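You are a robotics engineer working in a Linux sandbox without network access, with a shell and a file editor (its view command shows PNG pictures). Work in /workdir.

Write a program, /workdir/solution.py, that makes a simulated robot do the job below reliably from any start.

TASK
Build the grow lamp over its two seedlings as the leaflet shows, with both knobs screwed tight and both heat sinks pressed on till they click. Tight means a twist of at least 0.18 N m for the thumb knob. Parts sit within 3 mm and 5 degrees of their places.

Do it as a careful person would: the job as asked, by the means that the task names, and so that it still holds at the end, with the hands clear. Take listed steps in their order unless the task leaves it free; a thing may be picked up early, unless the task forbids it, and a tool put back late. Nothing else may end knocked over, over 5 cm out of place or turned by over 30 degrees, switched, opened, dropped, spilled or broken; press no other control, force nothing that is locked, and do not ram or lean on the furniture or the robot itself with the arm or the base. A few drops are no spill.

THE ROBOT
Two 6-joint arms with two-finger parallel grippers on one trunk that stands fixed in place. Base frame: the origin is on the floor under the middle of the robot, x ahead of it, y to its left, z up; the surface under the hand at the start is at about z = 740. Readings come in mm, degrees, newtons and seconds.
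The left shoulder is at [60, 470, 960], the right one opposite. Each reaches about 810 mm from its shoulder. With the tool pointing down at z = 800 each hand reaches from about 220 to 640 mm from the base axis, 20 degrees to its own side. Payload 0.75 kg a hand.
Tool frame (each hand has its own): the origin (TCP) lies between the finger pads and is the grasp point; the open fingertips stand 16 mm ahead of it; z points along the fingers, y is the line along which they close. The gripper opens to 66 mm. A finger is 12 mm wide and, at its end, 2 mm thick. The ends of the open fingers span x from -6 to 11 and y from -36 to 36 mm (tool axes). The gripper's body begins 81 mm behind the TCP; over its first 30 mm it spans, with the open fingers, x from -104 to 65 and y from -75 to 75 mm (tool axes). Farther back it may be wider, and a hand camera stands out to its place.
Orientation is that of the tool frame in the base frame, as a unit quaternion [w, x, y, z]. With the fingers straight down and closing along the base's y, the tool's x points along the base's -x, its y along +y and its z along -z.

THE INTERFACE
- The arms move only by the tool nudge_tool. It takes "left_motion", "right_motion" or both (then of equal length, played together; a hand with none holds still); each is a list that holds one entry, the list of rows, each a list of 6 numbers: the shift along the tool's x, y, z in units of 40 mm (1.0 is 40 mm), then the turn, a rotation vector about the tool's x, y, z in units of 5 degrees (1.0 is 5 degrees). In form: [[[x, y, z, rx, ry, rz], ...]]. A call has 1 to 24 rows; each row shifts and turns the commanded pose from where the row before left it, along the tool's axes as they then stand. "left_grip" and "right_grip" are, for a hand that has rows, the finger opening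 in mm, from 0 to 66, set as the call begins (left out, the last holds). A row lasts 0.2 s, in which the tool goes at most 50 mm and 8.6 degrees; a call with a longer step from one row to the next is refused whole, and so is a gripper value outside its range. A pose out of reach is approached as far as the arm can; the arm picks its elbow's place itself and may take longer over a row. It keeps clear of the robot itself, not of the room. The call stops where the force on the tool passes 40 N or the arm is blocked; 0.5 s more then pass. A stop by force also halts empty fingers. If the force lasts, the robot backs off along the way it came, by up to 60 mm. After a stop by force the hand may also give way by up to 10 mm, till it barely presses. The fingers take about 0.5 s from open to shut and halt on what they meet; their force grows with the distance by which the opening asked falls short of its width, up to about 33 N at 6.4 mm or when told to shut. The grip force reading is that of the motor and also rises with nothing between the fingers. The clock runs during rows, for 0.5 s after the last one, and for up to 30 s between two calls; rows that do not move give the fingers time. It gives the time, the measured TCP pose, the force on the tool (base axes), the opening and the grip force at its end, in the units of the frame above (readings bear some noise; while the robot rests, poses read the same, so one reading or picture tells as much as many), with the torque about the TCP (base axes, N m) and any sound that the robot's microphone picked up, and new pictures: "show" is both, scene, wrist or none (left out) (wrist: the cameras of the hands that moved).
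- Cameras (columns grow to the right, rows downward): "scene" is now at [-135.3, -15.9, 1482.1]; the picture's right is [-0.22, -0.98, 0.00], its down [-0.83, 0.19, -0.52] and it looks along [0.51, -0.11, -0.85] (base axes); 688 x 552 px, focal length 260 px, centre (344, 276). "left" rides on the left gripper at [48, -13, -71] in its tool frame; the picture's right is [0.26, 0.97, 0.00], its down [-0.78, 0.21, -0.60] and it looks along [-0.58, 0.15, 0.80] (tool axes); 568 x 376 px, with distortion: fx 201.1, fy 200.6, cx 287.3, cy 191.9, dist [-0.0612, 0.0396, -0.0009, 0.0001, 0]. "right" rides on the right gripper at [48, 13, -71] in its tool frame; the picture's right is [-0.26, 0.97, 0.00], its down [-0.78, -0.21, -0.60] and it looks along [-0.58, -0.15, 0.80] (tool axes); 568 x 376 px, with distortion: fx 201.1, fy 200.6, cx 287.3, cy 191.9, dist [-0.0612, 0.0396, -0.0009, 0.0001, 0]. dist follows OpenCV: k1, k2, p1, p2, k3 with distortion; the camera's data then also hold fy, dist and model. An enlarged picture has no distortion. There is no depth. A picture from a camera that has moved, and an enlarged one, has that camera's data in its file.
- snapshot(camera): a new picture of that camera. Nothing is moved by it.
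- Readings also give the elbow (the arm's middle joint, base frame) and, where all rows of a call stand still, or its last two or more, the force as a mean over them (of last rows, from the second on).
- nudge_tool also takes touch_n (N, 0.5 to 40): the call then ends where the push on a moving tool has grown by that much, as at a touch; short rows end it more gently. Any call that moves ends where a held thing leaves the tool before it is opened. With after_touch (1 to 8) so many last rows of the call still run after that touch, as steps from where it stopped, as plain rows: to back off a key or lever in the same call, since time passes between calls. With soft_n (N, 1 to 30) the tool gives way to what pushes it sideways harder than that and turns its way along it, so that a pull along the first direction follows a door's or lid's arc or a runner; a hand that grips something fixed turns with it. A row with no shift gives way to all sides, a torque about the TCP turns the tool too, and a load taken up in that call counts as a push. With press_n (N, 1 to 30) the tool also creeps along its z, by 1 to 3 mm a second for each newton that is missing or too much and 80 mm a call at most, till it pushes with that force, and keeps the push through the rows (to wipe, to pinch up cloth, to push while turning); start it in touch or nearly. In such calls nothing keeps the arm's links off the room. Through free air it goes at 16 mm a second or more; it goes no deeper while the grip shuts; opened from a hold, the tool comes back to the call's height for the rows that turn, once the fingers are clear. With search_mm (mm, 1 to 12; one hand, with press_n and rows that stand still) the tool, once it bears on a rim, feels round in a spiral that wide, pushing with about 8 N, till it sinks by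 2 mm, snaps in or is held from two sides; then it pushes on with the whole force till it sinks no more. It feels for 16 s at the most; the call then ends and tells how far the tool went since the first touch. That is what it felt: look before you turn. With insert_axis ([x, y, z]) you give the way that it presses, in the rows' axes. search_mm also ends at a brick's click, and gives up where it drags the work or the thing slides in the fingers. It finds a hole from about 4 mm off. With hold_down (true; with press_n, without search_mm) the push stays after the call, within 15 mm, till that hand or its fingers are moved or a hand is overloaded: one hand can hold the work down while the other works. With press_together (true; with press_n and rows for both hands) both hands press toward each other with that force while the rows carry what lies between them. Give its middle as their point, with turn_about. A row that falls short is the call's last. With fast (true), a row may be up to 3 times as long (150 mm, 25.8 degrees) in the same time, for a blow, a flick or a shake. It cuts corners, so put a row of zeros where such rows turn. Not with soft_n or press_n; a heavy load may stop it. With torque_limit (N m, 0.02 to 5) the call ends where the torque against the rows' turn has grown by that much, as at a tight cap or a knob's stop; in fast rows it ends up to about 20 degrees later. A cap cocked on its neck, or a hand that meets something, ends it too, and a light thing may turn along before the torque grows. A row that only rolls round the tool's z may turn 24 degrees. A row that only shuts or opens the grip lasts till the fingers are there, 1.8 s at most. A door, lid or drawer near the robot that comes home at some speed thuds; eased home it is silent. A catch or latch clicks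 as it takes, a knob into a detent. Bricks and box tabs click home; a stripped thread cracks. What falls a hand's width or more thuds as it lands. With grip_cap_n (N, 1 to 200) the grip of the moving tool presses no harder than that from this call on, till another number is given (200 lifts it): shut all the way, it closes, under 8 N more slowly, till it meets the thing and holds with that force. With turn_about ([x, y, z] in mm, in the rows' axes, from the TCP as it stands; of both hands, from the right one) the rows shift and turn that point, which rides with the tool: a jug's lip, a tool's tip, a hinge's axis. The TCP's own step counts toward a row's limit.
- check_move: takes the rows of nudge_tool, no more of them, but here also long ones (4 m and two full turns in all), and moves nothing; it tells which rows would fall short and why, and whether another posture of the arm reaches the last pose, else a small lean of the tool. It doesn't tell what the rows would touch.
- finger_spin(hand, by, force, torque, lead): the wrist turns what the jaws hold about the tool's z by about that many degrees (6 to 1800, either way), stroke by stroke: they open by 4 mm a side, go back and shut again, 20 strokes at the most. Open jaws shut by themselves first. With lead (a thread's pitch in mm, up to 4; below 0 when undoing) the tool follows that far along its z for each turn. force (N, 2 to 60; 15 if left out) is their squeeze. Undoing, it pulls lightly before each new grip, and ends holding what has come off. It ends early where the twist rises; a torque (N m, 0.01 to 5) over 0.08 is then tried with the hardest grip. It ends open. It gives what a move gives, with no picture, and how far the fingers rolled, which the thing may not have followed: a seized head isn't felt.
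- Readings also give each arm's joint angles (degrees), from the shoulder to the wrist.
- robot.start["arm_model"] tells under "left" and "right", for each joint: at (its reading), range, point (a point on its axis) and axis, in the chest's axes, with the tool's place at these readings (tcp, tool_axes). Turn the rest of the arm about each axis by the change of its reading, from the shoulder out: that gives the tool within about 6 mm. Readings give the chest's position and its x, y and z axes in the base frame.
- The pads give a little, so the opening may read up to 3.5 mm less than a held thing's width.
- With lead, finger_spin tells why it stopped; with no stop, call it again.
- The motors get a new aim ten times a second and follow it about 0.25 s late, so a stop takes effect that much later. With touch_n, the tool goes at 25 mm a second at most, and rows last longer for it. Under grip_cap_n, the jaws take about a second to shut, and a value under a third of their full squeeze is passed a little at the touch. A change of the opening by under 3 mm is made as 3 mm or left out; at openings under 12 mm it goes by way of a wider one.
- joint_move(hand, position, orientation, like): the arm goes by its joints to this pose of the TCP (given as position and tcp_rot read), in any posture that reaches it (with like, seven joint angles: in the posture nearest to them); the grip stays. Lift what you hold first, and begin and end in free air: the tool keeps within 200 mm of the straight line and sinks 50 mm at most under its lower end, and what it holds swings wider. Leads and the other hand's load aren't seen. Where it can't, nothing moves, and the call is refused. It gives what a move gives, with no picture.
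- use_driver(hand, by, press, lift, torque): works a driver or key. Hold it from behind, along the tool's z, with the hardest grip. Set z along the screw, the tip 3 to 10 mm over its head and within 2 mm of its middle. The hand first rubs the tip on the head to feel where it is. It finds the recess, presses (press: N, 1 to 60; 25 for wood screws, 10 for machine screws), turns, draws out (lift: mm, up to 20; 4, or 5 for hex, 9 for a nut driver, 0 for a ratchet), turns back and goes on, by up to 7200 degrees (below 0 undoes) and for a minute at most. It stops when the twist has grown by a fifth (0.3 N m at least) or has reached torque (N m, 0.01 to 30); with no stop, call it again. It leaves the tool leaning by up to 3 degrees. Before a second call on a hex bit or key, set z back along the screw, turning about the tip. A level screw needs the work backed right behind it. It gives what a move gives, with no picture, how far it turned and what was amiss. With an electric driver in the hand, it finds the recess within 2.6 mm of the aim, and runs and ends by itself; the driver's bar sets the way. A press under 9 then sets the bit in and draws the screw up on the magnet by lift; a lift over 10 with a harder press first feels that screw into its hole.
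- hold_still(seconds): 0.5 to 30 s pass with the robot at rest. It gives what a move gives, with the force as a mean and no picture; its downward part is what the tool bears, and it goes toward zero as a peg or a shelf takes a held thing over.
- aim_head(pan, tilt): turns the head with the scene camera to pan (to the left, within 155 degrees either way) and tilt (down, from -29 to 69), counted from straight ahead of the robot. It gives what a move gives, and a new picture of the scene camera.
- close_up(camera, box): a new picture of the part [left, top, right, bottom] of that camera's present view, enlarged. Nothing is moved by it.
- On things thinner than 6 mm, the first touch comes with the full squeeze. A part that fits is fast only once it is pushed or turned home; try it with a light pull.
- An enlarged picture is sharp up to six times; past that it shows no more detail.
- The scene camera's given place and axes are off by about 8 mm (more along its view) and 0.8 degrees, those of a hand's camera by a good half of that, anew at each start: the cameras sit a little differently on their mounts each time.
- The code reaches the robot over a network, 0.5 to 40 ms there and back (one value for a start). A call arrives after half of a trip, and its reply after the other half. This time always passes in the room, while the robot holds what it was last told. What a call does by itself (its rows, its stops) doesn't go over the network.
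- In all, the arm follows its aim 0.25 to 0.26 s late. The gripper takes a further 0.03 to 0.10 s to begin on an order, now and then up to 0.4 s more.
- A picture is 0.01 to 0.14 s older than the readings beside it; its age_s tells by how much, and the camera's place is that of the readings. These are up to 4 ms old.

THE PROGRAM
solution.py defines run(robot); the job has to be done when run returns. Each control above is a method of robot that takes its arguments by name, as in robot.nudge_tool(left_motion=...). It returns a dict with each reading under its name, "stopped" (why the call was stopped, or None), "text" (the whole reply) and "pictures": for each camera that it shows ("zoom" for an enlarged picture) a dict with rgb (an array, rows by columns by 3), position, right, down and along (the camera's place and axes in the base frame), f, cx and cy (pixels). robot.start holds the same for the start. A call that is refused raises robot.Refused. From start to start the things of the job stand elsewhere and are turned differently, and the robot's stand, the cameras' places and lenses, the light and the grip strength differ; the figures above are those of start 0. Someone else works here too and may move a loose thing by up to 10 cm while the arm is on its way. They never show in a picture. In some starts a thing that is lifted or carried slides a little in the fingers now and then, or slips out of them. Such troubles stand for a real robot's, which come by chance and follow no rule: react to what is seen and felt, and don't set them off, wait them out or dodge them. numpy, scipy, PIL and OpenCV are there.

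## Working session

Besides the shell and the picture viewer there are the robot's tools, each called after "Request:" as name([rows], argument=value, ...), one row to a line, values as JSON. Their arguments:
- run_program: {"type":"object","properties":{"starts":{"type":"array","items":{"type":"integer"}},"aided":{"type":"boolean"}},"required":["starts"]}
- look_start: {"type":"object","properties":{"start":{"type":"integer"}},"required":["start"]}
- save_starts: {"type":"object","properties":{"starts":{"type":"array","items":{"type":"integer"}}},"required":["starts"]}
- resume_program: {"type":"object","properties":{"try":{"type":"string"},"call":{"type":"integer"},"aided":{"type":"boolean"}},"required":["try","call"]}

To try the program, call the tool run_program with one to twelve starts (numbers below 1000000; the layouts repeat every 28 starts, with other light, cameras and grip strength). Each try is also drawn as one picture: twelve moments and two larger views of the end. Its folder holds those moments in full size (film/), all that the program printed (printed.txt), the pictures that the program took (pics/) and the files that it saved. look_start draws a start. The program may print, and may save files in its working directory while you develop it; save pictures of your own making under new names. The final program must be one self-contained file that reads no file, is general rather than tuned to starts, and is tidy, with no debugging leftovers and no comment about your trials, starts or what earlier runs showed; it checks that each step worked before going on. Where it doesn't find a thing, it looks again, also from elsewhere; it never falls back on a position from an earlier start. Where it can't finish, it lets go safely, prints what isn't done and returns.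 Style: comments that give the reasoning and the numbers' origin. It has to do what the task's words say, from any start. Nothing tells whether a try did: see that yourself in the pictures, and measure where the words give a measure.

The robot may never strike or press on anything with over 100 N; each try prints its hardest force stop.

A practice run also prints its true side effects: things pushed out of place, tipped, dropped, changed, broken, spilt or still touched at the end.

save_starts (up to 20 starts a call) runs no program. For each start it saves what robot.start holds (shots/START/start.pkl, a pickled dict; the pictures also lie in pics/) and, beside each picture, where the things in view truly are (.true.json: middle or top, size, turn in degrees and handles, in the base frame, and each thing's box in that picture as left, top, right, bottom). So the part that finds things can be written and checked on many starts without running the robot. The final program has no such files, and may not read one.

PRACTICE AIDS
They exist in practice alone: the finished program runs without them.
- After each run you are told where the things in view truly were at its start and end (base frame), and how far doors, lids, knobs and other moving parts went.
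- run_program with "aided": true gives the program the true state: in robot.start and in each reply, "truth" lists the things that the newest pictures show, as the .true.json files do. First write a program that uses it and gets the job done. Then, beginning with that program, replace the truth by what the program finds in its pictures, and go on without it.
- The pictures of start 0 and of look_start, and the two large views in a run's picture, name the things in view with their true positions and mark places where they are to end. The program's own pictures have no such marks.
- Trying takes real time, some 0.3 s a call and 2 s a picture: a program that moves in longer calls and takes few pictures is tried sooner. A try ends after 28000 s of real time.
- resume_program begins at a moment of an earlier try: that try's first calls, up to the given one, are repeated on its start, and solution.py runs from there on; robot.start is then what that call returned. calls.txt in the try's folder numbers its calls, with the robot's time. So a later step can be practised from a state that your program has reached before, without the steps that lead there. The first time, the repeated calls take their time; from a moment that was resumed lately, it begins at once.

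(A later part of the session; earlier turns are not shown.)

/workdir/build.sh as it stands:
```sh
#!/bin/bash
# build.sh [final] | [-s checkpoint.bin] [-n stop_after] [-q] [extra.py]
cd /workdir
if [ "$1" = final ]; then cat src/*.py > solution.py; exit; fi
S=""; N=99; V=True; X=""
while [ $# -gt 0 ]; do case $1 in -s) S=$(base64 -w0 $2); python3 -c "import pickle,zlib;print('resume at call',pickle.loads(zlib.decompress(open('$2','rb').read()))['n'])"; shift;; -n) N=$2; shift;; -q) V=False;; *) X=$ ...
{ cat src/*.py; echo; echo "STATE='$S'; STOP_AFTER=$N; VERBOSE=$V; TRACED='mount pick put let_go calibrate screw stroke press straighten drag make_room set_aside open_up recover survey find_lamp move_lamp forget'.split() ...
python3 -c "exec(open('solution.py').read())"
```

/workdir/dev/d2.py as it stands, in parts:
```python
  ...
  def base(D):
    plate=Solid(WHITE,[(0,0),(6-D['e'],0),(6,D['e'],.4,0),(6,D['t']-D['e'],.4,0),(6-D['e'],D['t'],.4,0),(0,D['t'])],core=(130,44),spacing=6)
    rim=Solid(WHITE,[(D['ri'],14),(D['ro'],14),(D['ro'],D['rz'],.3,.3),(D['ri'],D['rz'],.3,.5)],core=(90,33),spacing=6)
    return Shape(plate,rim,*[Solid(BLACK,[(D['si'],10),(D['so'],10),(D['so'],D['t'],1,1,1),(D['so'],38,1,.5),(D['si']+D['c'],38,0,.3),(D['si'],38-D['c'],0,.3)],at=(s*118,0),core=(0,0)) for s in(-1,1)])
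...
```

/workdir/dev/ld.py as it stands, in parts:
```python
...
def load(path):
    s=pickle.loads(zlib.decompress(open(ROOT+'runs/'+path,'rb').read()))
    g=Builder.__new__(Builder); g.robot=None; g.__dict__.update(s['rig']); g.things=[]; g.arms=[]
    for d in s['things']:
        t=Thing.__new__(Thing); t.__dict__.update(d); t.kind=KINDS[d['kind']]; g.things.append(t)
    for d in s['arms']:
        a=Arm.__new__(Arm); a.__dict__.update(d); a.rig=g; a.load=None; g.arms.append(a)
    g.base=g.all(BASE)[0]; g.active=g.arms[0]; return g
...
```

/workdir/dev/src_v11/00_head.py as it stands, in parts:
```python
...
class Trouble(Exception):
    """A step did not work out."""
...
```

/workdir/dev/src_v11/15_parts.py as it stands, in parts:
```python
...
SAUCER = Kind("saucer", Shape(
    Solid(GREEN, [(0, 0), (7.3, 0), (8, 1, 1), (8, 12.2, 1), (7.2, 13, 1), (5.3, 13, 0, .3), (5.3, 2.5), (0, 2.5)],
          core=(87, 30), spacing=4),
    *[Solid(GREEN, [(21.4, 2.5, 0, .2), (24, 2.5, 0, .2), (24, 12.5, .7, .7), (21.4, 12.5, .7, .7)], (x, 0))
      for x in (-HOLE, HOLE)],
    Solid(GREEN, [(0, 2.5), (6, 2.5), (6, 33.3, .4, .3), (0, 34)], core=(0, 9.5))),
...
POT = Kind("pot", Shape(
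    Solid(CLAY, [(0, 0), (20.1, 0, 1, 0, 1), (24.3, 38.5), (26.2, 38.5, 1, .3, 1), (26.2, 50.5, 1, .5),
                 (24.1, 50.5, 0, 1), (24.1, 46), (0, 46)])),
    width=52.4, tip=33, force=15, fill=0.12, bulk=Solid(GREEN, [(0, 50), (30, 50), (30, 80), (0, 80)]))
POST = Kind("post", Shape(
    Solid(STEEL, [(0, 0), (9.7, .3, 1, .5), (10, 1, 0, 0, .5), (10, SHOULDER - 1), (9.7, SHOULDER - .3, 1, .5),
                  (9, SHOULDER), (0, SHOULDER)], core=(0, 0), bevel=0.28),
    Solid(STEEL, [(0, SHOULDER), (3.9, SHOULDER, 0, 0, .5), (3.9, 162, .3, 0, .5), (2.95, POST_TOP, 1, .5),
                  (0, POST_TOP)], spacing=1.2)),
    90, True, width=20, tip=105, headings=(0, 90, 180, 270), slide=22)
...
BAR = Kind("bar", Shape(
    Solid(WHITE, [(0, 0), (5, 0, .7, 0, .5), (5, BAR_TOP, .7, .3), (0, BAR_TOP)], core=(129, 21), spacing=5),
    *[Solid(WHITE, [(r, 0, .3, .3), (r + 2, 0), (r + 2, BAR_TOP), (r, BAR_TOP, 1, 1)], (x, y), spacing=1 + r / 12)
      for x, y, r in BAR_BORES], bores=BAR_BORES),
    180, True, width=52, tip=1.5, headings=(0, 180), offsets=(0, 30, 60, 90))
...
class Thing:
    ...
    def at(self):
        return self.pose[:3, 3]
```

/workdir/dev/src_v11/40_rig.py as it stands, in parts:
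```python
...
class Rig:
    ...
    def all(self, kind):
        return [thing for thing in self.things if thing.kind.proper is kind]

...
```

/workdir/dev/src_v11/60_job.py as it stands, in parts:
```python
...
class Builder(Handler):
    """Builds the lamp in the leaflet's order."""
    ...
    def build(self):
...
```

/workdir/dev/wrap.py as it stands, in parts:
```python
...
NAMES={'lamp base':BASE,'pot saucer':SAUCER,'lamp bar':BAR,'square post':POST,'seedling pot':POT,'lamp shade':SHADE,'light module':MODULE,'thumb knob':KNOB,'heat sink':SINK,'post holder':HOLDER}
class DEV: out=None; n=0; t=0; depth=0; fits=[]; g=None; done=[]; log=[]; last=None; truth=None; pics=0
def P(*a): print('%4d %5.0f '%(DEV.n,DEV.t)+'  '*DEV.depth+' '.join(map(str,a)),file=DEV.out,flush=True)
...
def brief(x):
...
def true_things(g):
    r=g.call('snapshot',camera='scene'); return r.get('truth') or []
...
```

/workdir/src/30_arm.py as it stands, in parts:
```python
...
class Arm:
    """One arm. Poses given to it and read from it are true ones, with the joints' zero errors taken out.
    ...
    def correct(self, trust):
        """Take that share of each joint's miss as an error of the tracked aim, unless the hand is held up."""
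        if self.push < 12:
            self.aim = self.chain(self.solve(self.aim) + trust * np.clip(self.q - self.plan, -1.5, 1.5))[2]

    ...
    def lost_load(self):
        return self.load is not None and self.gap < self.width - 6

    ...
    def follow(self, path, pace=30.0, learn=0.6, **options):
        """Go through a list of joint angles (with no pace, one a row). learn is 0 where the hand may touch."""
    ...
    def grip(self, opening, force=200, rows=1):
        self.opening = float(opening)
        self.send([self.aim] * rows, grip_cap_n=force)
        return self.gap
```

Request:
run_program(starts=[66,67,68,69,70,71,72,73,74,75,76,77])

```text
start 66: the program ran to its end; ended at 1244 s after 730 calls; force stops 0; side effects: none; picture: runs/036_start66/film.png
truly, at the start (base frame, mm): lamp base middle [448.0, -32.0, 759.0], turned -95.0 degrees; pot saucer middle [302.0, 50.0, 757.0], turned -90.0 degrees; lamp bar middle [556.0, -57.0, 747.0], turned -92.0 degrees; square post middle [517.0, 180.0, 832.0], turned -88.0 degrees; seedling pot middle [400.0, 151.0, 780.0], turned -87.0 degrees; lamp shade middle [583.0, -240.0, 762.0], turned -154.0 degrees; light module middle [338.0, 239.0, 749.0], turned 95.0 degrees; square post middle [583.0, 182.0, 832.0], turned -88.0 degrees; seedling pot middle [404.0, 235.0, 780.0], turned -9.0 degrees; lamp shade middle [698.0, -358.0, 762.0], turned 140.0 degrees; light module middle [401.0, -260.0, 749.0], turned 56.0 degrees; thumb knob middle [496.0, -253.0, 753.0], turned 101.0 degrees; heat sink middle [485.0, -377.0, 755.0], turned 107.0 degrees; thumb knob middle [349.0, -223.0, 753.0], turned -90.0 degrees; heat sink middle [375.0, -358.0, 755.0], turned -38.0 degrees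; humidifier tank middle [485.0, -482.0, 790.0], turned 90.0 degrees
truly, at the end (base frame, mm): lamp base middle [448.0, -32.0, 759.0], turned -95.0 degrees; pot saucer middle [449.0, -32.0, 771.0], turned -95.0 degrees; lamp bar middle [448.0, -32.0, 901.0], turned -95.0 degrees; square post middle [459.0, 85.0, 836.0], turned -96.0 degrees; seedling pot middle [454.0, 20.0, 798.0], turned -75.0 degrees; lamp shade middle [453.0, 20.0, 904.0], turned -133.0 degrees; light module middle [453.0, 20.0, 928.0], turned 30.0 degrees; square post middle [438.0, -150.0, 836.0], turned -96.0 degrees; seedling pot middle [444.0, -84.0, 798.0], turned -2.0 degrees; lamp shade middle [443.0, -84.0, 904.0], turned -137.0 degrees; light module middle [442.0, -84.0, 928.0], turned 170.0 degrees; thumb knob middle [459.0, 86.0, 921.0], turned 94.0 degrees; heat sink middle [443.0, -84.0, 935.0], turned -95.0 degrees; thumb knob middle [438.0, -150.0, 921.0], turned 129.0 degrees; heat sink middle [453.0, 20.0, 935.0], turned 84.0 degrees; filter cartridge middle [325.0, -452.0, 756.0], turned 90.0 degrees
truly, parts that move: brown carton right bottom flap turns from 90 (shut) to 0 (open) degrees: -0 at the start, -0 to -0 on the way, -0 at the end
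doubts [] fitted 15

start 67: the program ran to its end; ended at 1389 s after 809 calls; force stops 0; side effects: none; picture: runs/036_start67/film.png
truly, at the start (base frame, mm): lamp base middle [444.0, -23.0, 759.0], turned -86.0 degrees; pot saucer middle [308.0, 9.0, 757.0], turned -84.0 degrees; lamp bar middle [555.0, 10.0, 747.0], turned -90.0 degrees; square post middle [528.0, 207.0, 832.0], turned -100.0 degrees; seedling pot middle [497.0, 300.0, 780.0], turned -82.0 degrees; lamp shade middle [508.0, -208.0, 762.0], turned 117.0 degrees; light module middle [416.0, 172.0, 749.0], turned -29.0 degrees; square post middle [593.0, 196.0, 832.0], turned -100.0 degrees; seedling pot middle [326.0, 212.0, 780.0], turned -158.0 degrees; lamp shade middle [467.0, -329.0, 762.0], turned 97.0 degrees; light module middle [285.0, 145.0, 749.0], turned 60.0 degrees; thumb knob middle [613.0, 1.0, 753.0], turned -105.0 degrees; heat sink middle [305.0, -140.0, 755.0], turned -102.0 degrees; thumb knob middle [598.0, -297.0, 753.0], turned -125.0 degrees; heat sink middle [349.0, -218.0, 755.0], turned 135.0 degrees; filter cartridge middle [325.0, -402.0, 756.0], turned 90.0 degrees
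truly, at the end (base frame, mm): lamp base middle [444.0, -23.0, 759.0], turned -86.0 degrees; pot saucer middle [445.0, -23.0, 771.0], turned -86.0 degrees; lamp bar middle [444.0, -22.0, 901.0], turned -87.0 degrees; square post middle [436.0, 95.0, 836.0], turned -177.0 degrees; seedling pot middle [449.0, -75.0, 798.0], turned -138.0 degrees; lamp shade middle [447.0, -75.0, 904.0], turned 123.0 degrees; light module middle [446.0, -75.0, 928.0], turned 167.0 degrees; square post middle [451.0, -141.0, 836.0], turned -178.0 degrees; seedling pot middle [442.0, 29.0, 798.0], turned -166.0 degrees; lamp shade middle [440.0, 30.0, 904.0], turned -166.0 degrees; light module middle [440.0, 30.0, 928.0], turned 111.0 degrees; thumb knob middle [436.0, 95.0, 921.0], turned -76.0 degrees; heat sink middle [440.0, 30.0, 935.0], turned -86.0 degrees; thumb knob middle [451.0, -141.0, 921.0], turned -104.0 degrees; heat sink middle [447.0, -75.0, 935.0], turned 93.0 degrees; float keeper middle [315.0, -455.0, 747.0], turned 90.0 degrees
truly, parts that move: brown carton right bottom flap turns from 90 (shut) to 0 (open) degrees: -0 at the start, -0 to -0 on the way, -0 at the end
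doubts [] fitted 15

start 68: the program ran to its end; ended at 1655 s after 1005 calls; force stops 0; side effects: none; picture: runs/036_start68/film.png
truly, at the start (base frame, mm): lamp base middle [496.0, 66.0, 759.0], turned -88.0 degrees; pot saucer middle [381.0, 105.0, 757.0], turned -86.0 degrees; lamp bar middle [619.0, 64.0, 747.0], turned -87.0 degrees; square post middle [537.0, 269.0, 832.0], turned -98.0 degrees; seedling pot middle [514.0, 341.0, 780.0], turned 9.0 degrees; lamp shade middle [623.0, -240.0, 762.0], turned -129.0 degrees; light module middle [446.0, 297.0, 749.0], turned 40.0 degrees; square post middle [602.0, 260.0, 832.0], turned -98.0 degrees; seedling pot middle [356.0, 301.0, 780.0], turned 54.0 degrees; lamp shade middle [701.0, -216.0, 762.0], turned 175.0 degrees; light module middle [493.0, -218.0, 749.0], turned -88.0 degrees; thumb knob middle [653.0, -154.0, 753.0], turned -177.0 degrees; heat sink middle [408.0, -286.0, 755.0], turned 50.0 degrees; thumb knob middle [371.0, -79.0, 753.0], turned 56.0 degrees; heat sink middle [566.0, -140.0, 755.0], turned -64.0 degrees; mist pipe middle [605.0, -755.0, 815.0], turned 90.0 degrees
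truly, at the end (base frame, mm): lamp base middle [496.0, 66.0, 759.0], turned -88.0 degrees; pot saucer middle [496.0, 66.0, 771.0], turned -87.0 degrees; lamp bar middle [496.0, 66.0, 901.0], turned -88.0 degrees; square post middle [501.0, -53.0, 836.0], turned -178.0 degrees; seedling pot middle [499.0, 14.0, 798.0], turned -48.0 degrees; lamp shade middle [494.0, 118.0, 904.0], turned -70.0 degrees; light module middle [494.0, 119.0, 928.0], turned 12.0 degrees; square post middle [491.0, 184.0, 836.0], turned -88.0 degrees; seedling pot middle [493.0, 118.0, 798.0], turned 21.0 degrees; lamp shade middle [498.0, 14.0, 904.0], turned -141.0 degrees; thumb knob middle [501.0, -53.0, 921.0], turned 169.0 degrees; heat sink middle [494.0, 118.0, 935.0], turned 91.0 degrees; thumb knob middle [491.0, 184.0, 921.0], turned 51.0 degrees; heat sink middle [498.0, 14.0, 935.0], turned -89.0 degrees; float ring middle [365.0, -455.0, 747.0], turned 90.0 degrees; float keeper middle [365.0, -405.0, 747.0], turned 90.0 degrees
truly, parts that move: brown carton right bottom flap turns from 90 (shut) to 0 (open) degrees: -0 at the start, -0 to -0 on the way, -0 at the end
Mishap: the pot slipped out of the fingers
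doubts [] fitted 15

start 69: the program ran to its end; ended at 1388 s after 841 calls; force stops 0; side effects: none; picture: runs/036_start69/film.png
truly, at the start (base frame, mm): lamp base middle [435.0, -77.0, 759.0], turned -89.0 degrees; pot saucer middle [303.0, -101.0, 757.0], turned 81.0 degrees; lamp bar middle [570.0, -87.0, 747.0], turned -83.0 degrees; square post middle [501.0, 150.0, 832.0], turned -88.0 degrees; seedling pot middle [332.0, 141.0, 780.0], turned -36.0 degrees; lamp shade middle [453.0, -419.0, 762.0], turned 63.0 degrees; light module middle [258.0, 49.0, 749.0], turned 30.0 degrees; square post middle [567.0, 152.0, 832.0], turned -88.0 degrees; seedling pot middle [426.0, 141.0, 780.0], turned 86.0 degrees; lamp shade middle [492.0, -287.0, 762.0], turned 6.0 degrees; light module middle [315.0, -251.0, 749.0], turned 2.0 degrees; thumb knob middle [582.0, -397.0, 753.0], turned -47.0 degrees; heat sink middle [327.0, -365.0, 755.0], turned -1.0 degrees; thumb knob middle [391.0, -294.0, 753.0], turned -4.0 degrees; heat sink middle [327.0, 49.0, 755.0], turned -83.0 degrees; humidifier tank middle [485.0, -532.0, 790.0], turned 90.0 degrees
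truly, at the end (base frame, mm): lamp base middle [435.0, -77.0, 759.0], turned -89.0 degrees; pot saucer middle [436.0, -76.0, 771.0], turned 91.0 degrees; lamp bar middle [435.0, -76.0, 901.0], turned -89.0 degrees; square post middle [433.0, 41.0, 836.0], turned 179.0 degrees; seedling pot middle [436.0, -24.0, 798.0], turned -34.0 degrees; lamp shade middle [435.0, -24.0, 904.0], turned 140.0 degrees; light module middle [437.0, -128.0, 928.0], turned -57.0 degrees; square post middle [436.0, -195.0, 836.0], turned 179.0 degrees; seedling pot middle [437.0, -128.0, 798.0], turned 162.0 degrees; lamp shade middle [436.0, -128.0, 904.0], turned 60.0 degrees; light module middle [435.0, -23.0, 928.0], turned -28.0 degrees; thumb knob middle [433.0, 41.0, 921.0], turned 41.0 degrees; heat sink middle [435.0, -24.0, 935.0], turned 90.0 degrees; thumb knob middle [436.0, -195.0, 921.0], turned -6.0 degrees; heat sink middle [436.0, -128.0, 935.0], turned -90.0 degrees; filter cartridge middle [325.0, -502.0, 756.0], turned 90.0 degrees
truly, parts that move: brown carton back bottom flap turns from 90 (shut) to 0 (open) degrees: 0 at the start, 0 to 0 on the way, 0 at the end
doubts [] fitted 15

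start 70: the program ran to its end; ended at 1437 s after 867 calls; force stops 0; side effects: none; picture: runs/036_start70/film.png
truly, at the start (base frame, mm): lamp base middle [500.0, 124.0, 759.0], turned -89.0 degrees; pot saucer middle [372.0, 109.0, 757.0], turned -82.0 degrees; lamp bar middle [620.0, 98.0, 747.0], turned -102.0 degrees; square post middle [528.0, 312.0, 832.0], turned -91.0 degrees; seedling pot middle [611.0, 384.0, 780.0], turned -88.0 degrees; lamp shade middle [622.0, -97.0, 762.0], turned -119.0 degrees; light module middle [327.0, 351.0, 749.0], turned -74.0 degrees; square post middle [594.0, 311.0, 832.0], turned -91.0 degrees; seedling pot middle [347.0, 280.0, 780.0], turned -49.0 degrees; lamp shade middle [489.0, -210.0, 762.0], turned 117.0 degrees; light module middle [367.0, -28.0, 749.0], turned 96.0 degrees; thumb knob middle [552.0, -91.0, 753.0], turned -176.0 degrees; heat sink middle [429.0, -60.0, 755.0], turned -9.0 degrees; thumb knob middle [623.0, -163.0, 753.0], turned -114.0 degrees; heat sink middle [351.0, -158.0, 755.0], turned -65.0 degrees; post holder middle [561.0, 311.0, 754.0], turned -91.0 degrees
truly, at the end (base frame, mm): lamp base middle [500.0, 124.0, 759.0], turned -89.0 degrees; pot saucer middle [500.0, 124.0, 771.0], turned -89.0 degrees; lamp bar middle [501.0, 124.0, 901.0], turned -90.0 degrees; square post middle [501.0, 6.0, 836.0], turned 179.0 degrees; seedling pot middle [502.0, 72.0, 798.0], turned -133.0 degrees; lamp shade middle [501.0, 72.0, 904.0], turned -86.0 degrees; light module middle [500.0, 176.0, 928.0], turned -88.0 degrees; square post middle [499.0, 242.0, 836.0], turned -91.0 degrees; seedling pot middle [500.0, 177.0, 798.0], turned -47.0 degrees;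 lamp shade middle [500.0, 176.0, 904.0], turned -138.0 degrees; thumb knob middle [499.0, 242.0, 921.0], turned -140.0 degrees; heat sink middle [500.0, 176.0, 935.0], turned -89.0 degrees; thumb knob middle [501.0, 6.0, 921.0], turned -101.0 degrees; heat sink middle [501.0, 72.0, 935.0], turned -89.0 degrees; float ring middle [365.0, -405.0, 747.0], turned 90.0 degrees; float keeper middle [365.0, -355.0, 747.0], turned 90.0 degrees
truly, parts that move: brown carton right bottom flap turns from 90 (shut) to 0 (open) degrees: -0 at the start, -0 to -0 on the way, -0 at the end
doubts [] fitted 15

start 71: the program ran to its end; ended at 1292 s after 761 calls; force stops 0; side effects: none; picture: runs/036_start71/film.png
truly, at the start (base frame, mm): lamp base middle [446.0, 12.0, 759.0], turned -96.0 degrees; pot saucer middle [325.0, 10.0, 757.0], turned -90.0 degrees; lamp bar middle [573.0, 16.0, 747.0], turned -82.0 degrees; square post middle [496.0, 218.0, 832.0], turned -95.0 degrees; seedling pot middle [299.0, 228.0, 780.0], turned -175.0 degrees; lamp shade middle [350.0, -282.0, 762.0], turned 125.0 degrees; light module middle [310.0, 161.0, 749.0], turned -44.0 degrees; square post middle [562.0, 212.0, 832.0], turned -95.0 degrees; seedling pot middle [426.0, 299.0, 780.0], turned -168.0 degrees; lamp shade middle [698.0, -180.0, 762.0], turned 56.0 degrees; light module middle [257.0, 156.0, 749.0], turned 103.0 degrees; thumb knob middle [275.0, -153.0, 753.0], turned 0.0 degrees; heat sink middle [519.0, -196.0, 755.0], turned -41.0 degrees; thumb knob middle [568.0, -304.0, 753.0], turned 101.0 degrees; heat sink middle [415.0, -191.0, 755.0], turned -57.0 degrees; post holder middle [529.0, 215.0, 754.0], turned -95.0 degrees
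truly, at the end (base frame, mm): lamp base middle [446.0, 12.0, 759.0], turned -96.0 degrees; pot saucer middle [447.0, 11.0, 771.0], turned -96.0 degrees; lamp bar middle [446.0, 12.0, 901.0], turned -96.0 degrees; square post middle [432.0, -106.0, 836.0], turned -98.0 degrees; seedling pot middle [452.0, 64.0, 798.0], turned 178.0 degrees; lamp shade middle [452.0, 64.0, 904.0], turned 11.0 degrees; light module middle [452.0, 64.0, 928.0], turned -67.0 degrees; square post middle [459.0, 129.0, 836.0], turned -98.0 degrees; seedling pot middle [441.0, -41.0, 798.0], turned 110.0 degrees; lamp shade middle [440.0, -40.0, 904.0], turned 84.0 degrees; light module middle [440.0, -40.0, 928.0], turned -120.0 degrees; thumb knob middle [459.0, 129.0, 921.0], turned 44.0 degrees; heat sink middle [440.0, -40.0, 935.0], turned 83.0 degrees; thumb knob middle [432.0, -106.0, 921.0], turned 114.0 degrees; heat sink middle [452.0, 64.0, 935.0], turned 83.0 degrees; float ring middle [315.0, -505.0, 747.0], turned 90.0 degrees
truly, parts that move: brown carton right bottom flap turns from 90 (shut) to 0 (open) degrees: -0 at the start, -0 to -0 on the way, -0 at the end
doubts [] fitted 15

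start 72: the program ran to its end; ended at 1368 s after 786 calls; force stops 0; side effects: none; picture: runs/036_start72/film.png
truly, at the start (base frame, mm): lamp base middle [434.0, 56.0, 759.0], turned -88.0 degrees; pot saucer middle [307.0, 78.0, 757.0], turned -84.0 degrees; lamp bar middle [562.0, 79.0, 747.0], turned -89.0 degrees; square post middle [569.0, 265.0, 832.0], turned -80.0 degrees; seedling pot middle [321.0, 331.0, 780.0], turned 137.0 degrees; lamp shade middle [590.0, -289.0, 762.0], turned 139.0 degrees; light module middle [493.0, 298.0, 749.0], turned -63.0 degrees; square post middle [634.0, 276.0, 832.0], turned -80.0 degrees; seedling pot middle [408.0, 258.0, 780.0], turned -172.0 degrees; lamp shade middle [408.0, -144.0, 762.0], turned 21.0 degrees; light module middle [293.0, -160.0, 749.0], turned -61.0 degrees; thumb knob middle [566.0, -149.0, 753.0], turned 100.0 degrees; heat sink middle [445.0, -229.0, 755.0], turned 165.0 degrees; thumb knob middle [353.0, -241.0, 753.0], turned -43.0 degrees; heat sink middle [338.0, -67.0, 755.0], turned 89.0 degrees; filter cartridge middle [325.0, -352.0, 756.0], turned 90.0 degrees
truly, at the end (base frame, mm): lamp base middle [434.0, 56.0, 759.0], turned -88.0 degrees; pot saucer middle [433.0, 55.0, 771.0], turned -88.0 degrees; lamp bar middle [434.0, 55.0, 901.0], turned -88.0 degrees; square post middle [429.0, 174.0, 836.0], turned -89.0 degrees; seedling pot middle [431.0, 107.0, 798.0], turned 123.0 degrees; lamp shade middle [436.0, 3.0, 904.0], turned -99.0 degrees; light module middle [432.0, 108.0, 928.0], turned -32.0 degrees; square post middle [438.0, -62.0, 836.0], turned -179.0 degrees; seedling pot middle [435.0, 2.0, 798.0], turned 159.0 degrees;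 lamp shade middle [432.0, 108.0, 904.0], turned 53.0 degrees; thumb knob middle [429.0, 174.0, 921.0], turned 147.0 degrees; heat sink middle [436.0, 3.0, 935.0], turned -89.0 degrees; thumb knob middle [438.0, -62.0, 921.0], turned -47.0 degrees; heat sink middle [432.0, 108.0, 935.0], turned 91.0 degrees; float ring middle [315.0, -455.0, 747.0], turned 90.0 degrees; float keeper middle [315.0, -405.0, 747.0], turned 90.0 degrees
truly, parts that move: brown carton right bottom flap turns from 90 (shut) to 0 (open) degrees: -0 at the start, -0 to -0 on the way, -0 at the end
doubts [] fitted 15

start 73: the program ran to its end; ended at 1341 s after 805 calls; force stops 0; side effects: none; picture: runs/036_start73/film.png
truly, at the start (base frame, mm): lamp base middle [455.0, 27.0, 759.0], turned -89.0 degrees; pot saucer middle [317.0, 40.0, 757.0], turned -79.0 degrees; lamp bar middle [555.0, 10.0, 747.0], turned -90.0 degrees; square post middle [550.0, 197.0, 832.0], turned -88.0 degrees; seedling pot middle [364.0, 228.0, 780.0], turned -16.0 degrees; lamp shade middle [580.0, -219.0, 762.0], turned 77.0 degrees; light module middle [552.0, 288.0, 749.0], turned 178.0 degrees; square post middle [616.0, 199.0, 832.0], turned -88.0 degrees; seedling pot middle [629.0, 281.0, 780.0], turned -35.0 degrees; lamp shade middle [455.0, -280.0, 762.0], turned 43.0 degrees; light module middle [510.0, -174.0, 749.0], turned 127.0 degrees; thumb knob middle [599.0, -330.0, 753.0], turned -153.0 degrees; heat sink middle [333.0, -123.0, 755.0], turned 85.0 degrees; thumb knob middle [412.0, -202.0, 753.0], turned 107.0 degrees; heat sink middle [323.0, -251.0, 755.0], turned -104.0 degrees; post holder middle [583.0, 198.0, 754.0], turned -88.0 degrees
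truly, at the end (base frame, mm): lamp base middle [455.0, 27.0, 759.0], turned -89.0 degrees; pot saucer middle [455.0, 26.0, 771.0], turned -89.0 degrees; lamp bar middle [455.0, 27.0, 901.0], turned -89.0 degrees; square post middle [452.0, 145.0, 836.0], turned -90.0 degrees; seedling pot middle [455.0, 79.0, 798.0], turned -15.0 degrees; lamp shade middle [453.0, 79.0, 904.0], turned 75.0 degrees; light module middle [454.0, 79.0, 928.0], turned 164.0 degrees; square post middle [457.0, -91.0, 836.0], turned -91.0 degrees; seedling pot middle [457.0, -26.0, 798.0], turned -71.0 degrees; lamp shade middle [456.0, -26.0, 904.0], turned 75.0 degrees; light module middle [456.0, -26.0, 928.0], turned 115.0 degrees; thumb knob middle [457.0, -91.0, 921.0], turned 143.0 degrees; heat sink middle [453.0, 79.0, 935.0], turned 91.0 degrees; thumb knob middle [452.0, 145.0, 921.0], turned 169.0 degrees; heat sink middle [456.0, -26.0, 935.0], turned -88.0 degrees; float keeper middle [315.0, -455.0, 747.0], turned 90.0 degrees
truly, parts that move: brown carton right bottom flap turns from 90 (shut) to 0 (open) degrees: -0 at the start, -0 to -0 on the way, -0 at the end
doubts [] fitted 15

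start 74: the program ran to its end; ended at 1378 s after 840 calls; force stops 0; side effects: none; picture: runs/036_start74/film.png
truly, at the start (base frame, mm): lamp base middle [456.0, 19.0, 759.0], turned -93.0 degrees; pot saucer middle [320.0, -22.0, 757.0], turned -79.0 degrees; lamp bar middle [571.0, 71.0, 747.0], turned -88.0 degrees; square post middle [519.0, 250.0, 832.0], turned -92.0 degrees; seedling pot middle [334.0, 268.0, 780.0], turned 3.0 degrees; lamp shade middle [611.0, -201.0, 762.0], turned 115.0 degrees; light module middle [296.0, 183.0, 749.0], turned 142.0 degrees; square post middle [585.0, 247.0, 832.0], turned -92.0 degrees; seedling pot middle [417.0, 254.0, 780.0], turned -149.0 degrees; lamp shade middle [697.0, -280.0, 762.0], turned -109.0 degrees; light module middle [338.0, -313.0, 749.0], turned -140.0 degrees; thumb knob middle [491.0, -218.0, 753.0], turned -102.0 degrees; heat sink middle [399.0, -180.0, 755.0], turned -37.0 degrees; thumb knob middle [586.0, -287.0, 753.0], turned -19.0 degrees; heat sink middle [307.0, -220.0, 755.0], turned -153.0 degrees; filter cartridge middle [325.0, -402.0, 756.0], turned 90.0 degrees
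truly, at the end (base frame, mm): lamp base middle [456.0, 19.0, 759.0], turned -93.0 degrees; pot saucer middle [457.0, 19.0, 771.0], turned -93.0 degrees; lamp bar middle [457.0, 19.0, 901.0], turned -93.0 degrees; square post middle [449.0, -99.0, 836.0], turned -95.0 degrees; seedling pot middle [461.0, 71.0, 798.0], turned -15.0 degrees; lamp shade middle [460.0, 72.0, 904.0], turned 142.0 degrees; light module middle [460.0, 72.0, 928.0], turned 138.0 degrees; square post middle [463.0, 136.0, 836.0], turned -94.0 degrees; seedling pot middle [455.0, -33.0, 798.0], turned 148.0 degrees; lamp shade middle [454.0, -33.0, 904.0], turned -54.0 degrees; thumb knob middle [463.0, 136.0, 921.0], turned -85.0 degrees; heat sink middle [454.0, -33.0, 935.0], turned -95.0 degrees; thumb knob middle [449.0, -99.0, 921.0], turned -6.0 degrees; heat sink middle [460.0, 72.0, 935.0], turned 86.0 degrees; float ring middle [315.0, -505.0, 747.0], turned 90.0 degrees; float keeper middle [315.0, -455.0, 747.0], turned 90.0 degrees
truly, parts that move: brown carton right bottom flap turns from 90 (shut) to 0 (open) degrees: -0 at the start, -0 to -0 on the way, -0 at the end
doubts [] fitted 15

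start 75: the program ran to its end; ended at 1348 s after 793 calls; force stops 0; side effects: none; picture: runs/036_start75/film.png
truly, at the start (base frame, mm): lamp base middle [453.0, -25.0, 759.0], turned -86.0 degrees; pot saucer middle [310.0, -60.0, 757.0], turned -94.0 degrees; lamp bar middle [574.0, -27.0, 747.0], turned -92.0 degrees; square post middle [585.0, 153.0, 832.0], turned -76.0 degrees; seedling pot middle [315.0, 208.0, 780.0], turned 57.0 degrees; lamp shade middle [353.0, -283.0, 762.0], turned -113.0 degrees; light module middle [418.0, 152.0, 749.0], turned -2.0 degrees; square post middle [650.0, 169.0, 832.0], turned -76.0 degrees; seedling pot middle [403.0, 239.0, 780.0], turned -75.0 degrees; lamp shade middle [541.0, -251.0, 762.0], turned 150.0 degrees; light module middle [315.0, -378.0, 749.0], turned -134.0 degrees; thumb knob middle [325.0, -204.0, 753.0], turned 75.0 degrees; heat sink middle [439.0, -279.0, 755.0], turned -103.0 degrees; thumb knob middle [583.0, -345.0, 753.0], turned 90.0 degrees; heat sink middle [480.0, -372.0, 755.0], turned -169.0 degrees; filter cartridge middle [325.0, -452.0, 756.0], turned 90.0 degrees
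truly, at the end (base frame, mm): lamp base middle [453.0, -25.0, 759.0], turned -86.0 degrees; pot saucer middle [454.0, -25.0, 771.0], turned -86.0 degrees; lamp bar middle [454.0, -25.0, 901.0], turned -86.0 degrees; square post middle [445.0, 93.0, 836.0], turned -177.0 degrees; seedling pot middle [451.0, 26.0, 798.0], turned 46.0 degrees; lamp shade middle [458.0, -77.0, 904.0], turned -95.0 degrees; light module middle [451.0, 27.0, 928.0], turned 1.0 degrees; square post middle [462.0, -143.0, 836.0], turned -177.0 degrees; seedling pot middle [459.0, -78.0, 798.0], turned -116.0 degrees; lamp shade middle [451.0, 27.0, 904.0], turned -159.0 degrees; thumb knob middle [444.0, 93.0, 921.0], turned 109.0 degrees; heat sink middle [458.0, -77.0, 935.0], turned -86.0 degrees; thumb knob middle [462.0, -143.0, 921.0], turned -47.0 degrees; heat sink middle [450.0, 27.0, 935.0], turned -86.0 degrees; filter cartridge middle [325.0, -452.0, 756.0], turned 90.0 degrees; float keeper middle [315.0, -505.0, 747.0], turned 90.0 degrees
truly, parts that move: brown carton right bottom flap turns from 90 (shut) to 0 (open) degrees: -0 at the start, -0 to -0 on the way, -0 at the end
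doubts [] fitted 15

start 76: the program ran to its end; ended at 1376 s after 804 calls; force stops 0; side effects: none; picture: runs/036_start76/film.png
truly, at the start (base frame, mm): lamp base middle [495.0, 10.0, 759.0], turned -90.0 degrees; pot saucer middle [353.0, 9.0, 757.0], turned -86.0 degrees; lamp bar middle [616.0, 70.0, 747.0], turned -92.0 degrees; square post middle [538.0, 266.0, 832.0], turned -83.0 degrees; seedling pot middle [450.0, 234.0, 780.0], turned -81.0 degrees; lamp shade middle [656.0, -245.0, 762.0], turned 137.0 degrees; light module middle [357.0, 247.0, 749.0], turned 84.0 degrees; square post middle [604.0, 273.0, 832.0], turned -83.0 degrees; seedling pot middle [693.0, 284.0, 780.0], turned 0.0 degrees; lamp shade middle [575.0, -185.0, 762.0], turned -74.0 degrees; light module middle [358.0, -132.0, 749.0], turned -36.0 degrees; thumb knob middle [490.0, -206.0, 753.0], turned -15.0 degrees; heat sink middle [450.0, -271.0, 755.0], turned 160.0 degrees; thumb knob middle [520.0, -332.0, 753.0], turned 22.0 degrees; heat sink middle [362.0, -235.0, 755.0], turned 176.0 degrees; filter cartridge middle [375.0, -402.0, 756.0], turned 90.0 degrees
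truly, at the end (base frame, mm): lamp base middle [495.0, 10.0, 759.0], turned -90.0 degrees; pot saucer middle [496.0, 10.0, 771.0], turned -90.0 degrees; lamp bar middle [495.0, 10.0, 901.0], turned -90.0 degrees; square post middle [495.0, -108.0, 836.0], turned 179.0 degrees; seedling pot middle [496.0, 61.0, 798.0], turned 160.0 degrees; lamp shade middle [496.0, 63.0, 904.0], turned 168.0 degrees; light module middle [496.0, 63.0, 928.0], turned 10.0 degrees; square post middle [495.0, 128.0, 836.0], turned -91.0 degrees; seedling pot middle [496.0, -43.0, 798.0], turned 0.0 degrees; lamp shade middle [495.0, -42.0, 904.0], turned -87.0 degrees; light module middle [496.0, -42.0, 928.0], turned -37.0 degrees; thumb knob middle [495.0, -108.0, 921.0], turned 132.0 degrees; heat sink middle [495.0, -42.0, 935.0], turned -89.0 degrees; thumb knob middle [495.0, 128.0, 921.0], turned 160.0 degrees; heat sink middle [496.0, 63.0, 935.0], turned -90.0 degrees; float keeper middle [365.0, -455.0, 747.0], turned 90.0 degrees
truly, parts that move: brown carton right bottom flap turns from 90 (shut) to 0 (open) degrees: -0 at the start, -0 to -0 on the way, -0 at the end
doubts [] fitted 15

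start 77: the program ran to its end; ended at 1418 s after 867 calls; force stops 0; side effects: none; picture: runs/036_start77/film.png
truly, at the start (base frame, mm): lamp base middle [431.0, -16.0, 759.0], turned -93.0 degrees; pot saucer middle [302.0, 52.0, 757.0], turned 95.0 degrees; lamp bar middle [543.0, 3.0, 747.0], turned -87.0 degrees; square post middle [480.0, 206.0, 832.0], turned -93.0 degrees; seedling pot middle [301.0, 236.0, 780.0], turned -152.0 degrees; lamp shade middle [414.0, -280.0, 762.0], turned 106.0 degrees; light module middle [278.0, -111.0, 749.0], turned -24.0 degrees; square post middle [546.0, 203.0, 832.0], turned -93.0 degrees; seedling pot middle [504.0, 286.0, 780.0], turned 156.0 degrees; lamp shade middle [583.0, -194.0, 762.0], turned -87.0 degrees; light module middle [668.0, -251.0, 749.0], turned 131.0 degrees; thumb knob middle [744.0, -218.0, 753.0], turned -31.0 degrees; heat sink middle [411.0, -207.0, 755.0], turned -163.0 degrees; thumb knob middle [290.0, -185.0, 753.0], turned 119.0 degrees; heat sink middle [533.0, -325.0, 755.0], turned 163.0 degrees; post holder middle [513.0, 204.0, 754.0], turned -93.0 degrees
truly, at the end (base frame, mm): lamp base middle [431.0, -16.0, 759.0], turned -93.0 degrees; pot saucer middle [432.0, -16.0, 771.0], turned 87.0 degrees; lamp bar middle [431.0, -16.0, 901.0], turned -94.0 degrees; square post middle [424.0, -134.0, 836.0], turned 176.0 degrees; seedling pot middle [434.0, 36.0, 798.0], turned -155.0 degrees; lamp shade middle [428.0, -69.0, 904.0], turned 113.0 degrees; light module middle [435.0, 36.0, 928.0], turned 18.0 degrees; square post middle [437.0, 102.0, 836.0], turned -94.0 degrees; seedling pot middle [429.0, -67.0, 798.0], turned -42.0 degrees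; lamp shade middle [435.0, 35.0, 904.0], turned -60.0 degrees; thumb knob middle [437.0, 102.0, 921.0], turned 11.0 degrees; heat sink middle [435.0, 35.0, 935.0], turned 86.0 degrees; thumb knob middle [424.0, -134.0, 921.0], turned 76.0 degrees; heat sink middle [428.0, -69.0, 935.0], turned -93.0 degrees; float keeper middle [315.0, -455.0, 747.0], turned 90.0 degrees; float ring middle [315.0, -505.0, 747.0], turned 90.0 degrees
truly, parts that move: brown carton right bottom flap turns from 90 (shut) to 0 (open) degrees: -0 at the start, -0 to -0 on the way, -0 at the end
doubts [] fitted 15
```

```bash
cd /workdir && cp -r src dev/src_v11; for d in 023_start3 024_start6 028_start12 029_start47 031_start42 031_start57 035_start61 035_start65 036_start68; do echo "== $d"; grep -v -E "line z|glide|fit#|grip \(|plan " runs/$d/out.txt | grep -B3 -A3 "TROUBLE.*slipped" | grep -E "pick|put|!!|survey|stock" | cut -c1-150 | sed 's/the held thing left the tool; the commanded pose is now the measured one//'; done; sed -n 80,200p dev/wrap.py | cut -c1-260; cat dev/e_right.py | cut -c1-220
```

```text
== 023_start3
 162   270   pick L bar[565 129 740] (180,10,0)
 171   285   put L place[432 104 894] (180,10,0)
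 172   288     !! nudge_tool stopped in row 8 (left hand):  []
 174   291     survey [553.26 133.04 896.74]
 183   298       stock#5 gone () new (bar[554 131 740]) missing ()
== 024_start6
  54   108   pick L saucer[315 183 740] (270,0,0)
  61   122     !! nudge_tool stopped in row 5 (left hand):  []
  64   127     survey [315.47 182.72 769.16]
  73   134       stock#4 gone () new (saucer[316 183 740]) missing ()
== 028_start12
  93   156   pick L pot[364 296 740] (330,0,0)
 100   170   put L place[499 113 757] (225,0,0)
 101   173     !! nudge_tool stopped in row 7 (left hand):  ['heard: thud, thu
 103   176     survey [410.16 255.72 900.3 ]
 111   180       stock#4 gone () new () missing (pot)
== 029_start47
 228   377   pick R bar[578 -25 740] (0,15,90)
 235   389   put R place[458 -23 895] (0,15,90)
 236   393     !! nudge_tool stopped in row 7 (right hand):  []
 238   395     survey [ 543.79 -108.74  908.56]
 246   401       stock#3 gone () new () missing (bar)
== 031_start42
 677  1169   pick R shade[ 494 -213  740] (330,5,0)
 685  1187   put R spot[360   0 740] (60,5,0)
 690  1197     survey [358.1   -0.61 802.07]
 698  1203       stock#5 gone () new (shade[356  -6 740]) missing ()
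== 031_start57
  69   132   pick L pot[310 213 740] (315,0,0)
  77   146   put L place[446 120 758] (225,0,0)
  78   149     !! nudge_tool stopped in row 7 (left hand):  []
  80   152     survey [361.98 154.15 899.58]
  88   157       stock#3 gone () new () missing (pot)
== 035_start61
 778  1284   pick R heat sink[ 542 -418  740] (210,20,0)
 786  1302   put R place[ 430 -129  919] (30,20,0)
 787  1305     !! nudge_tool stopped in row 10 (right hand):  ['heard: thud']
 790  1310     survey [ 547.19 -400.95  984.46]
 798  1315       stock#4 gone () new () missing (heat sink)
== 035_start65
 118   199   pick L pot[448 379 740] (30,5,0)
 125   212   put L place[503  58 755] (225,5,0)
 126   215     !! nudge_tool stopped in row 9 (left hand):  ['heard: thud, thu
 128   218     survey [503.7  315.78 926.37]
 136   222       stock#4 gone (light module[377 413 740]) new (pot/81[347 301 740]) missing (light module)
 245   440   pick L post[544 339 750] (270,0,0)
 253   453   put L place[501 228 754] (270,0,0)
 254   455     !! nudge_tool stopped in row 7 (left hand):  []
 257   460     survey [531.91 259.22 943.45]
 265   464       stock#14 gone () new () missing (post,light module)
== 036_start68
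 121   209   pick L pot[362 297 740] (330,0,0)
 128   223   put L place[498 115 758] (225,0,0)
 129   226     !! nudge_tool stopped in row 8 (left hand):  ['heard: thud']
 131   230     survey [435.36 213.36 905.21]
 139   234       stock#5 gone () new (pot[392 288 740]) missing ()
def state(g):
    return dict(n=DEV.n,things=[{**t.__dict__,'kind':KEY[t.kind]} for t in g.things],done=list(DEV.done),
        rig={k:v for k,v in g.__dict__.items() if k not in('robot','arms','things','base','active','fallen','phantoms','sought') and not callable(v)},
        arms=[{**{k:v for k,v in a.__dict__.items() if k!='rig'},'lens':{**a.lens,'rgb':0*a.lens['rgb']},'load':g.things.index(a.load) if a.load else None} for a in g.arms])
def checkpoint(g,tag):
    open('cp_%s.bin'%tag,'wb').write(zlib.compress(pickle.dumps(state(g)))); P('CHECKPOINT',tag,'call',DEV.n)
def restore(robot,s):
    g=Builder.__new__(Builder); g.robot=robot; g.__dict__.update(s['rig']); g.things=[]; g.arms=[]
    for d in s['things']:
        t=Thing.__new__(Thing); t.__dict__.update(d); t.kind=KINDS[d['kind']]; g.things.append(t)
    for d in s['arms']:
        a=Arm.__new__(Arm); a.__dict__.update(d); a.rig=g; a.load=None if d['load'] is None else g.things[d['load']]; g.arms.append(a)
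    g.base=g.all(BASE)[0]; g.active=g.arms[0]; DEV.n=s['n']; DEV.replay=list(s['done']); DEV.done=list(s['done']); DEV.last=robot.start
    return g
_mount=Builder.mount
def mount(self,kind,*a,**k):
    if getattr(DEV,'replay',None): return self.things[DEV.replay.pop(0)]
    if len(DEV.done)>=STOP_AFTER: raise StopIteration
    t=_mount(self,kind,*a,**k); DEV.done.append(self.things.index(t)); checkpoint(self,len(DEV.done)); return t
Builder.mount=mount
def true_of(name,at):
    T=[t for t in DEV.last.get('truth') or [] if name in t['name']]
    t=min(T,key=lambda t:norm(np.array(t['centre'][:2])-at[:2]),default=None)
    return t and (t['centre'],t['yaw'],t['tilt'])
def report(a,tag):
    r=DEV.last; P(tag,'tool',a.tool[:3,3],'yaw %.1f'%yaw_of(a.tool),'gap',a.gap,r[a.name+'_finger_force'],'F',r[a.name+'_force'],'T',r[a.name+'_torque'])
def said(r): P('TEXT',[l for l in r['text'].split('\n') if not re.match(r'(left|right|chest|head|time|truth)',l)])
def true_things(g):
    r=g.call('snapshot',camera='scene'); return r.get('truth') or []
def run(robot):
    DEV.out=open('out.txt','w'); DEV.n=0; DEV.fits=[]; DEV.done=[]; DEV.log=[]; DEV.depth=0; DEV.replay=None; t0=time.process_time()
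    try:
        if STATE: g=restore(robot,pickle.loads(zlib.decompress(base64.b64decode(STATE))))
        else:
            g=Builder(robot); begin(g); checkpoint(g,0)
        DEV.g=g; experiment(g)
    except StopIteration: pass
    except Exception as e:
        P('END',traceback.format_exc() if not isinstance(e,Trouble) else e); print('FAILED',repr(e))
    finally:
        P('cpu %.0f'%(time.process_time()-t0)); pickle.dump(DEV.fits,open('fits.pkl','wb')); pickle.dump(DEV.log,open('log.pkl','wb')); DEV.out.close()
def begin(g):
    g.prepare(); P('base',v6(g.base.pose))
    for a in g.arms: P(a.name,a.zero,v6(a.mount@inv(a.nominal_mount)))
    cv2.imwrite('clutter.png',np.dstack([g.clutter-TABLE,g.ground().tops-TABLE,60*g.table]).clip(0,255).astype(np.uint8)[::-1,::-1])
_take=Builder.take_stock
def take_stock(self,outlook):
    old=list(self.things); _take(self,outlook); DEV.pics+=1; v=outlook.view
    pickle.dump(dict(rgb=cv2.imencode('.png',v.rgb)[1],blocked=cv2.imencode('.png',v.blocked)[1],f=v.f,middle=v.middle,camera=v.camera,things=[(KEY[t.kind],t.pose,t.fitted,t in old) for t in self.things]),open('stock_%d.pkl'%DEV.pics,'wb'))
    P('stock#%d'%DEV.pics,'gone',brief([t for t in old if t not in self.things]),'new',brief([t for t in self.things if t not in old]),'missing',brief(self.missing()))
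Builder.take_stock=take_stock
_align=Builder.align_head
def align_head(self,v,seen):
    _align(self,v,seen); pickle.dump(dict(rgb=cv2.imencode('.png',v.rgb)[1],blocked=cv2.imencode('.png',v.blocked)[1],f=v.f,middle=v.middle,camera=v.camera),open('first.pkl','wb'))
Builder.align_head=align_head
_sits=Builder.sits
def sits(self,arm,thing,place):
    r=_sits(self,arm,thing,place); miss=inv(place.pose)@thing.pose
    P('  miss',miss[:3,3].round(1),'tilt %.1f yaw %.1f'%(tilt_of(miss),wrap(yaw_of(miss),thing.kind.symmetry or 1)),'true',true_of(next(k for k,v in NAMES.items() if v is thing.kind.proper),thing.at)); return r
Builder.sits=sits
_follow=Arm.follow
def follow(self,path,pace=30.,learn=.6,**k):
    r=_follow(self,path,pace,learn,**k); f=sys._getframe(1)
    if f.f_code.co_name=='press': report(self,'  push %d'%f.f_locals['force'])
    if f.f_code.co_name=='stroke' and not learn:
        L=f.f_locals; P('  piece %d of %d'%(L['angle']+L['step'],L['knob'].turned+L['step']),'twist %.2f'%(10.4*self.sign*np.radians(self.plan-self.q)[5]),'T %.2f'%DEV.last[self.name+'_torque'][2],'err',(self.tool-self.true_pose(self.plan))[:3,3].round(1),self
    return r
Arm.follow=follow
def experiment(g):
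    try: g.build()
    finally: g.withdraw(); P('doubts',g.doubts); print('doubts',g.doubts,'fitted',sum(t.fitted for t in g.things))
def experiment(g):
    rng=np.random.default_rng(int(g.base.at[0]*10))
    for K in rng.permutation(np.array([POT,SHADE,KNOB,MODULE,SINK,POST],object)):
        try:
            def take():
                c,arm,grip,t=cheapest((*g.best_grip(K,t.pose,g.ground(t)),t) for t in g.loose(K) if g.best_grip(K,t.pose,g.ground(t))[0]<np.inf)
                return g.pick(arm,t,grip) and (arm,t)
            arm,t=g.persist(take)
            goal=None
            for _ in range(400):
                spots=g.spots(t); spot=np.array(spots[rng.integers(len(spots))])
                if spot[0]<(330 if _<200 else 290): continue
                lean=rng.choice([45,60,80])*rng.choice([-1,1]); h=rng.uniform(30,60)
                m=upright(spot+h*UP,rng.uniform(0,360))@pose(by=(0,0,-heading_of(inv(arm.hold))))
                m=upright(spot+h*UP,rng.uniform(0,360))@pose(by=(0,lean,0))@pose(by=(0,0,-heading_of(inv(arm.hold))))@inv(arm.hold)
                if arm.slack(m)>3 and g.ground().headroom(g.body(arm,arm.angles(m),arm.gap))[1]>8: goal=m; break
            if goal is not None: g.travel(arm,goal)
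            P('DROPPING',K.name,t.at); state=[0]
            def drop():
                if not state[0]:
                    state[0]=1; load=arm.load; arm.load=None; arm.grip(K.width+8,rows=3); arm.line(raised(arm.tool,40)); arm.load=load; arm.grip(0,rows=4)
                if len(g.all(K))<2: raise Trouble('not seen')
                if len(g.loose(K))<2: return g.make_room(g.loose(*K.falls))
                # a last look at each
                for o in g.loose(K):
                    if not o.measured and norm(o.at-first[0].at)>5 and norm(o.at-first[1].at)>5:
                        c,*r=g.best_grip(K,o.pose,g.ground(o))
                        if c<np.inf and not g.approach(r[0],o,standing(o.pose)@K.grip(*r[1])): return False
                return True
            first=[Thing(K,o.pose) for o in g.loose(K)]
            g.persist(drop); r='ok'
        except Trouble as e:
            r='FAIL %s'%e
            for a in g.arms: a.load=None
            g.things=[o for o in g.things if o.kind is o.kind.proper]; STOCK[K]=len(g.all(K))
        for a in g.arms: g.park(a)
        name=next(k for k,v in NAMES.items() if v is K)
        msg=('RESULT',K.name,r,[(x['centre'],x['tilt']) for x in true_things(g) if x['name']==name]); P(*msg); print(*msg)
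```

```bash
cd /workdir && cat > dev/e_drop.py <<'E'
# forced drops early in a carry, as the natural ones come; run aided so that the log shows where the part truly landed
DROP={SAUCER:.5,POT:1,POST:1,BAR:1}; UNTIL=6
_carry,_send,_recover=Builder.carry,Arm.send,Builder.recover
class D: armed=None; count={}; rng=None; last=None
def carry(self,thing,arm,grip,place,end):
    key=(thing.kind,len(DEV.done)); D.rng=D.rng or np.random.default_rng(int(self.base.at[0]*1000))
    D.armed=(key,thing) if key not in D.count and D.rng.random()<DROP.get(thing.kind,0) else None
    if not D.armed: D.count[key]=0
    try: return _carry(self,thing,arm,grip,place,end)
    finally: D.armed=None
Builder.carry=carry
def send(self,aims,**k):
    if D.armed and self.load is D.armed[1] and len(aims)>9 and sys._getframe(2).f_code.co_name=='travel':
        D.count[D.armed[0]]=1; D.armed=None; n=int(D.rng.integers(5,min(10,len(aims)-2))); load=self.load
        _send(self,aims[:n],**k); self.load=None; self.opening=min(66.,self.gap+10); at=load.at.copy()
        _send(self,aims[n:n+2],**k); self.grip(0,rows=4); self.load=load; self.plan=self.q; self.correct(0)
        self.way=0*self.way; self.follow([self.q],None,0) if not self.lost_load() else None
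        P('DROPPED',load.kind.name,at.round()); D.last=load.kind
        raise Trouble('forced drop')
    return _send(self,aims,**k)
Arm.send=send
def recover(self):
    _recover(self)
    if D.last:
        name=next(k for k,v in NAMES.items() if v is D.last); D.last=None
        P('LANDED',[(x['centre'],x['tilt']) for x in true_things(self) if x['name']==name],'thinks',brief(self.all(NAMES[name])))
Builder.recover=recover
def experiment(g):
    global STOP_AFTER
    STOP_AFTER=UNTIL
    try: g.build()
    finally: print('drops',sum(D.count.values()),'mounted',len(DEV.done))
E
./build.sh -q dev/e_drop.py && echo ok
```

```text
ok
```

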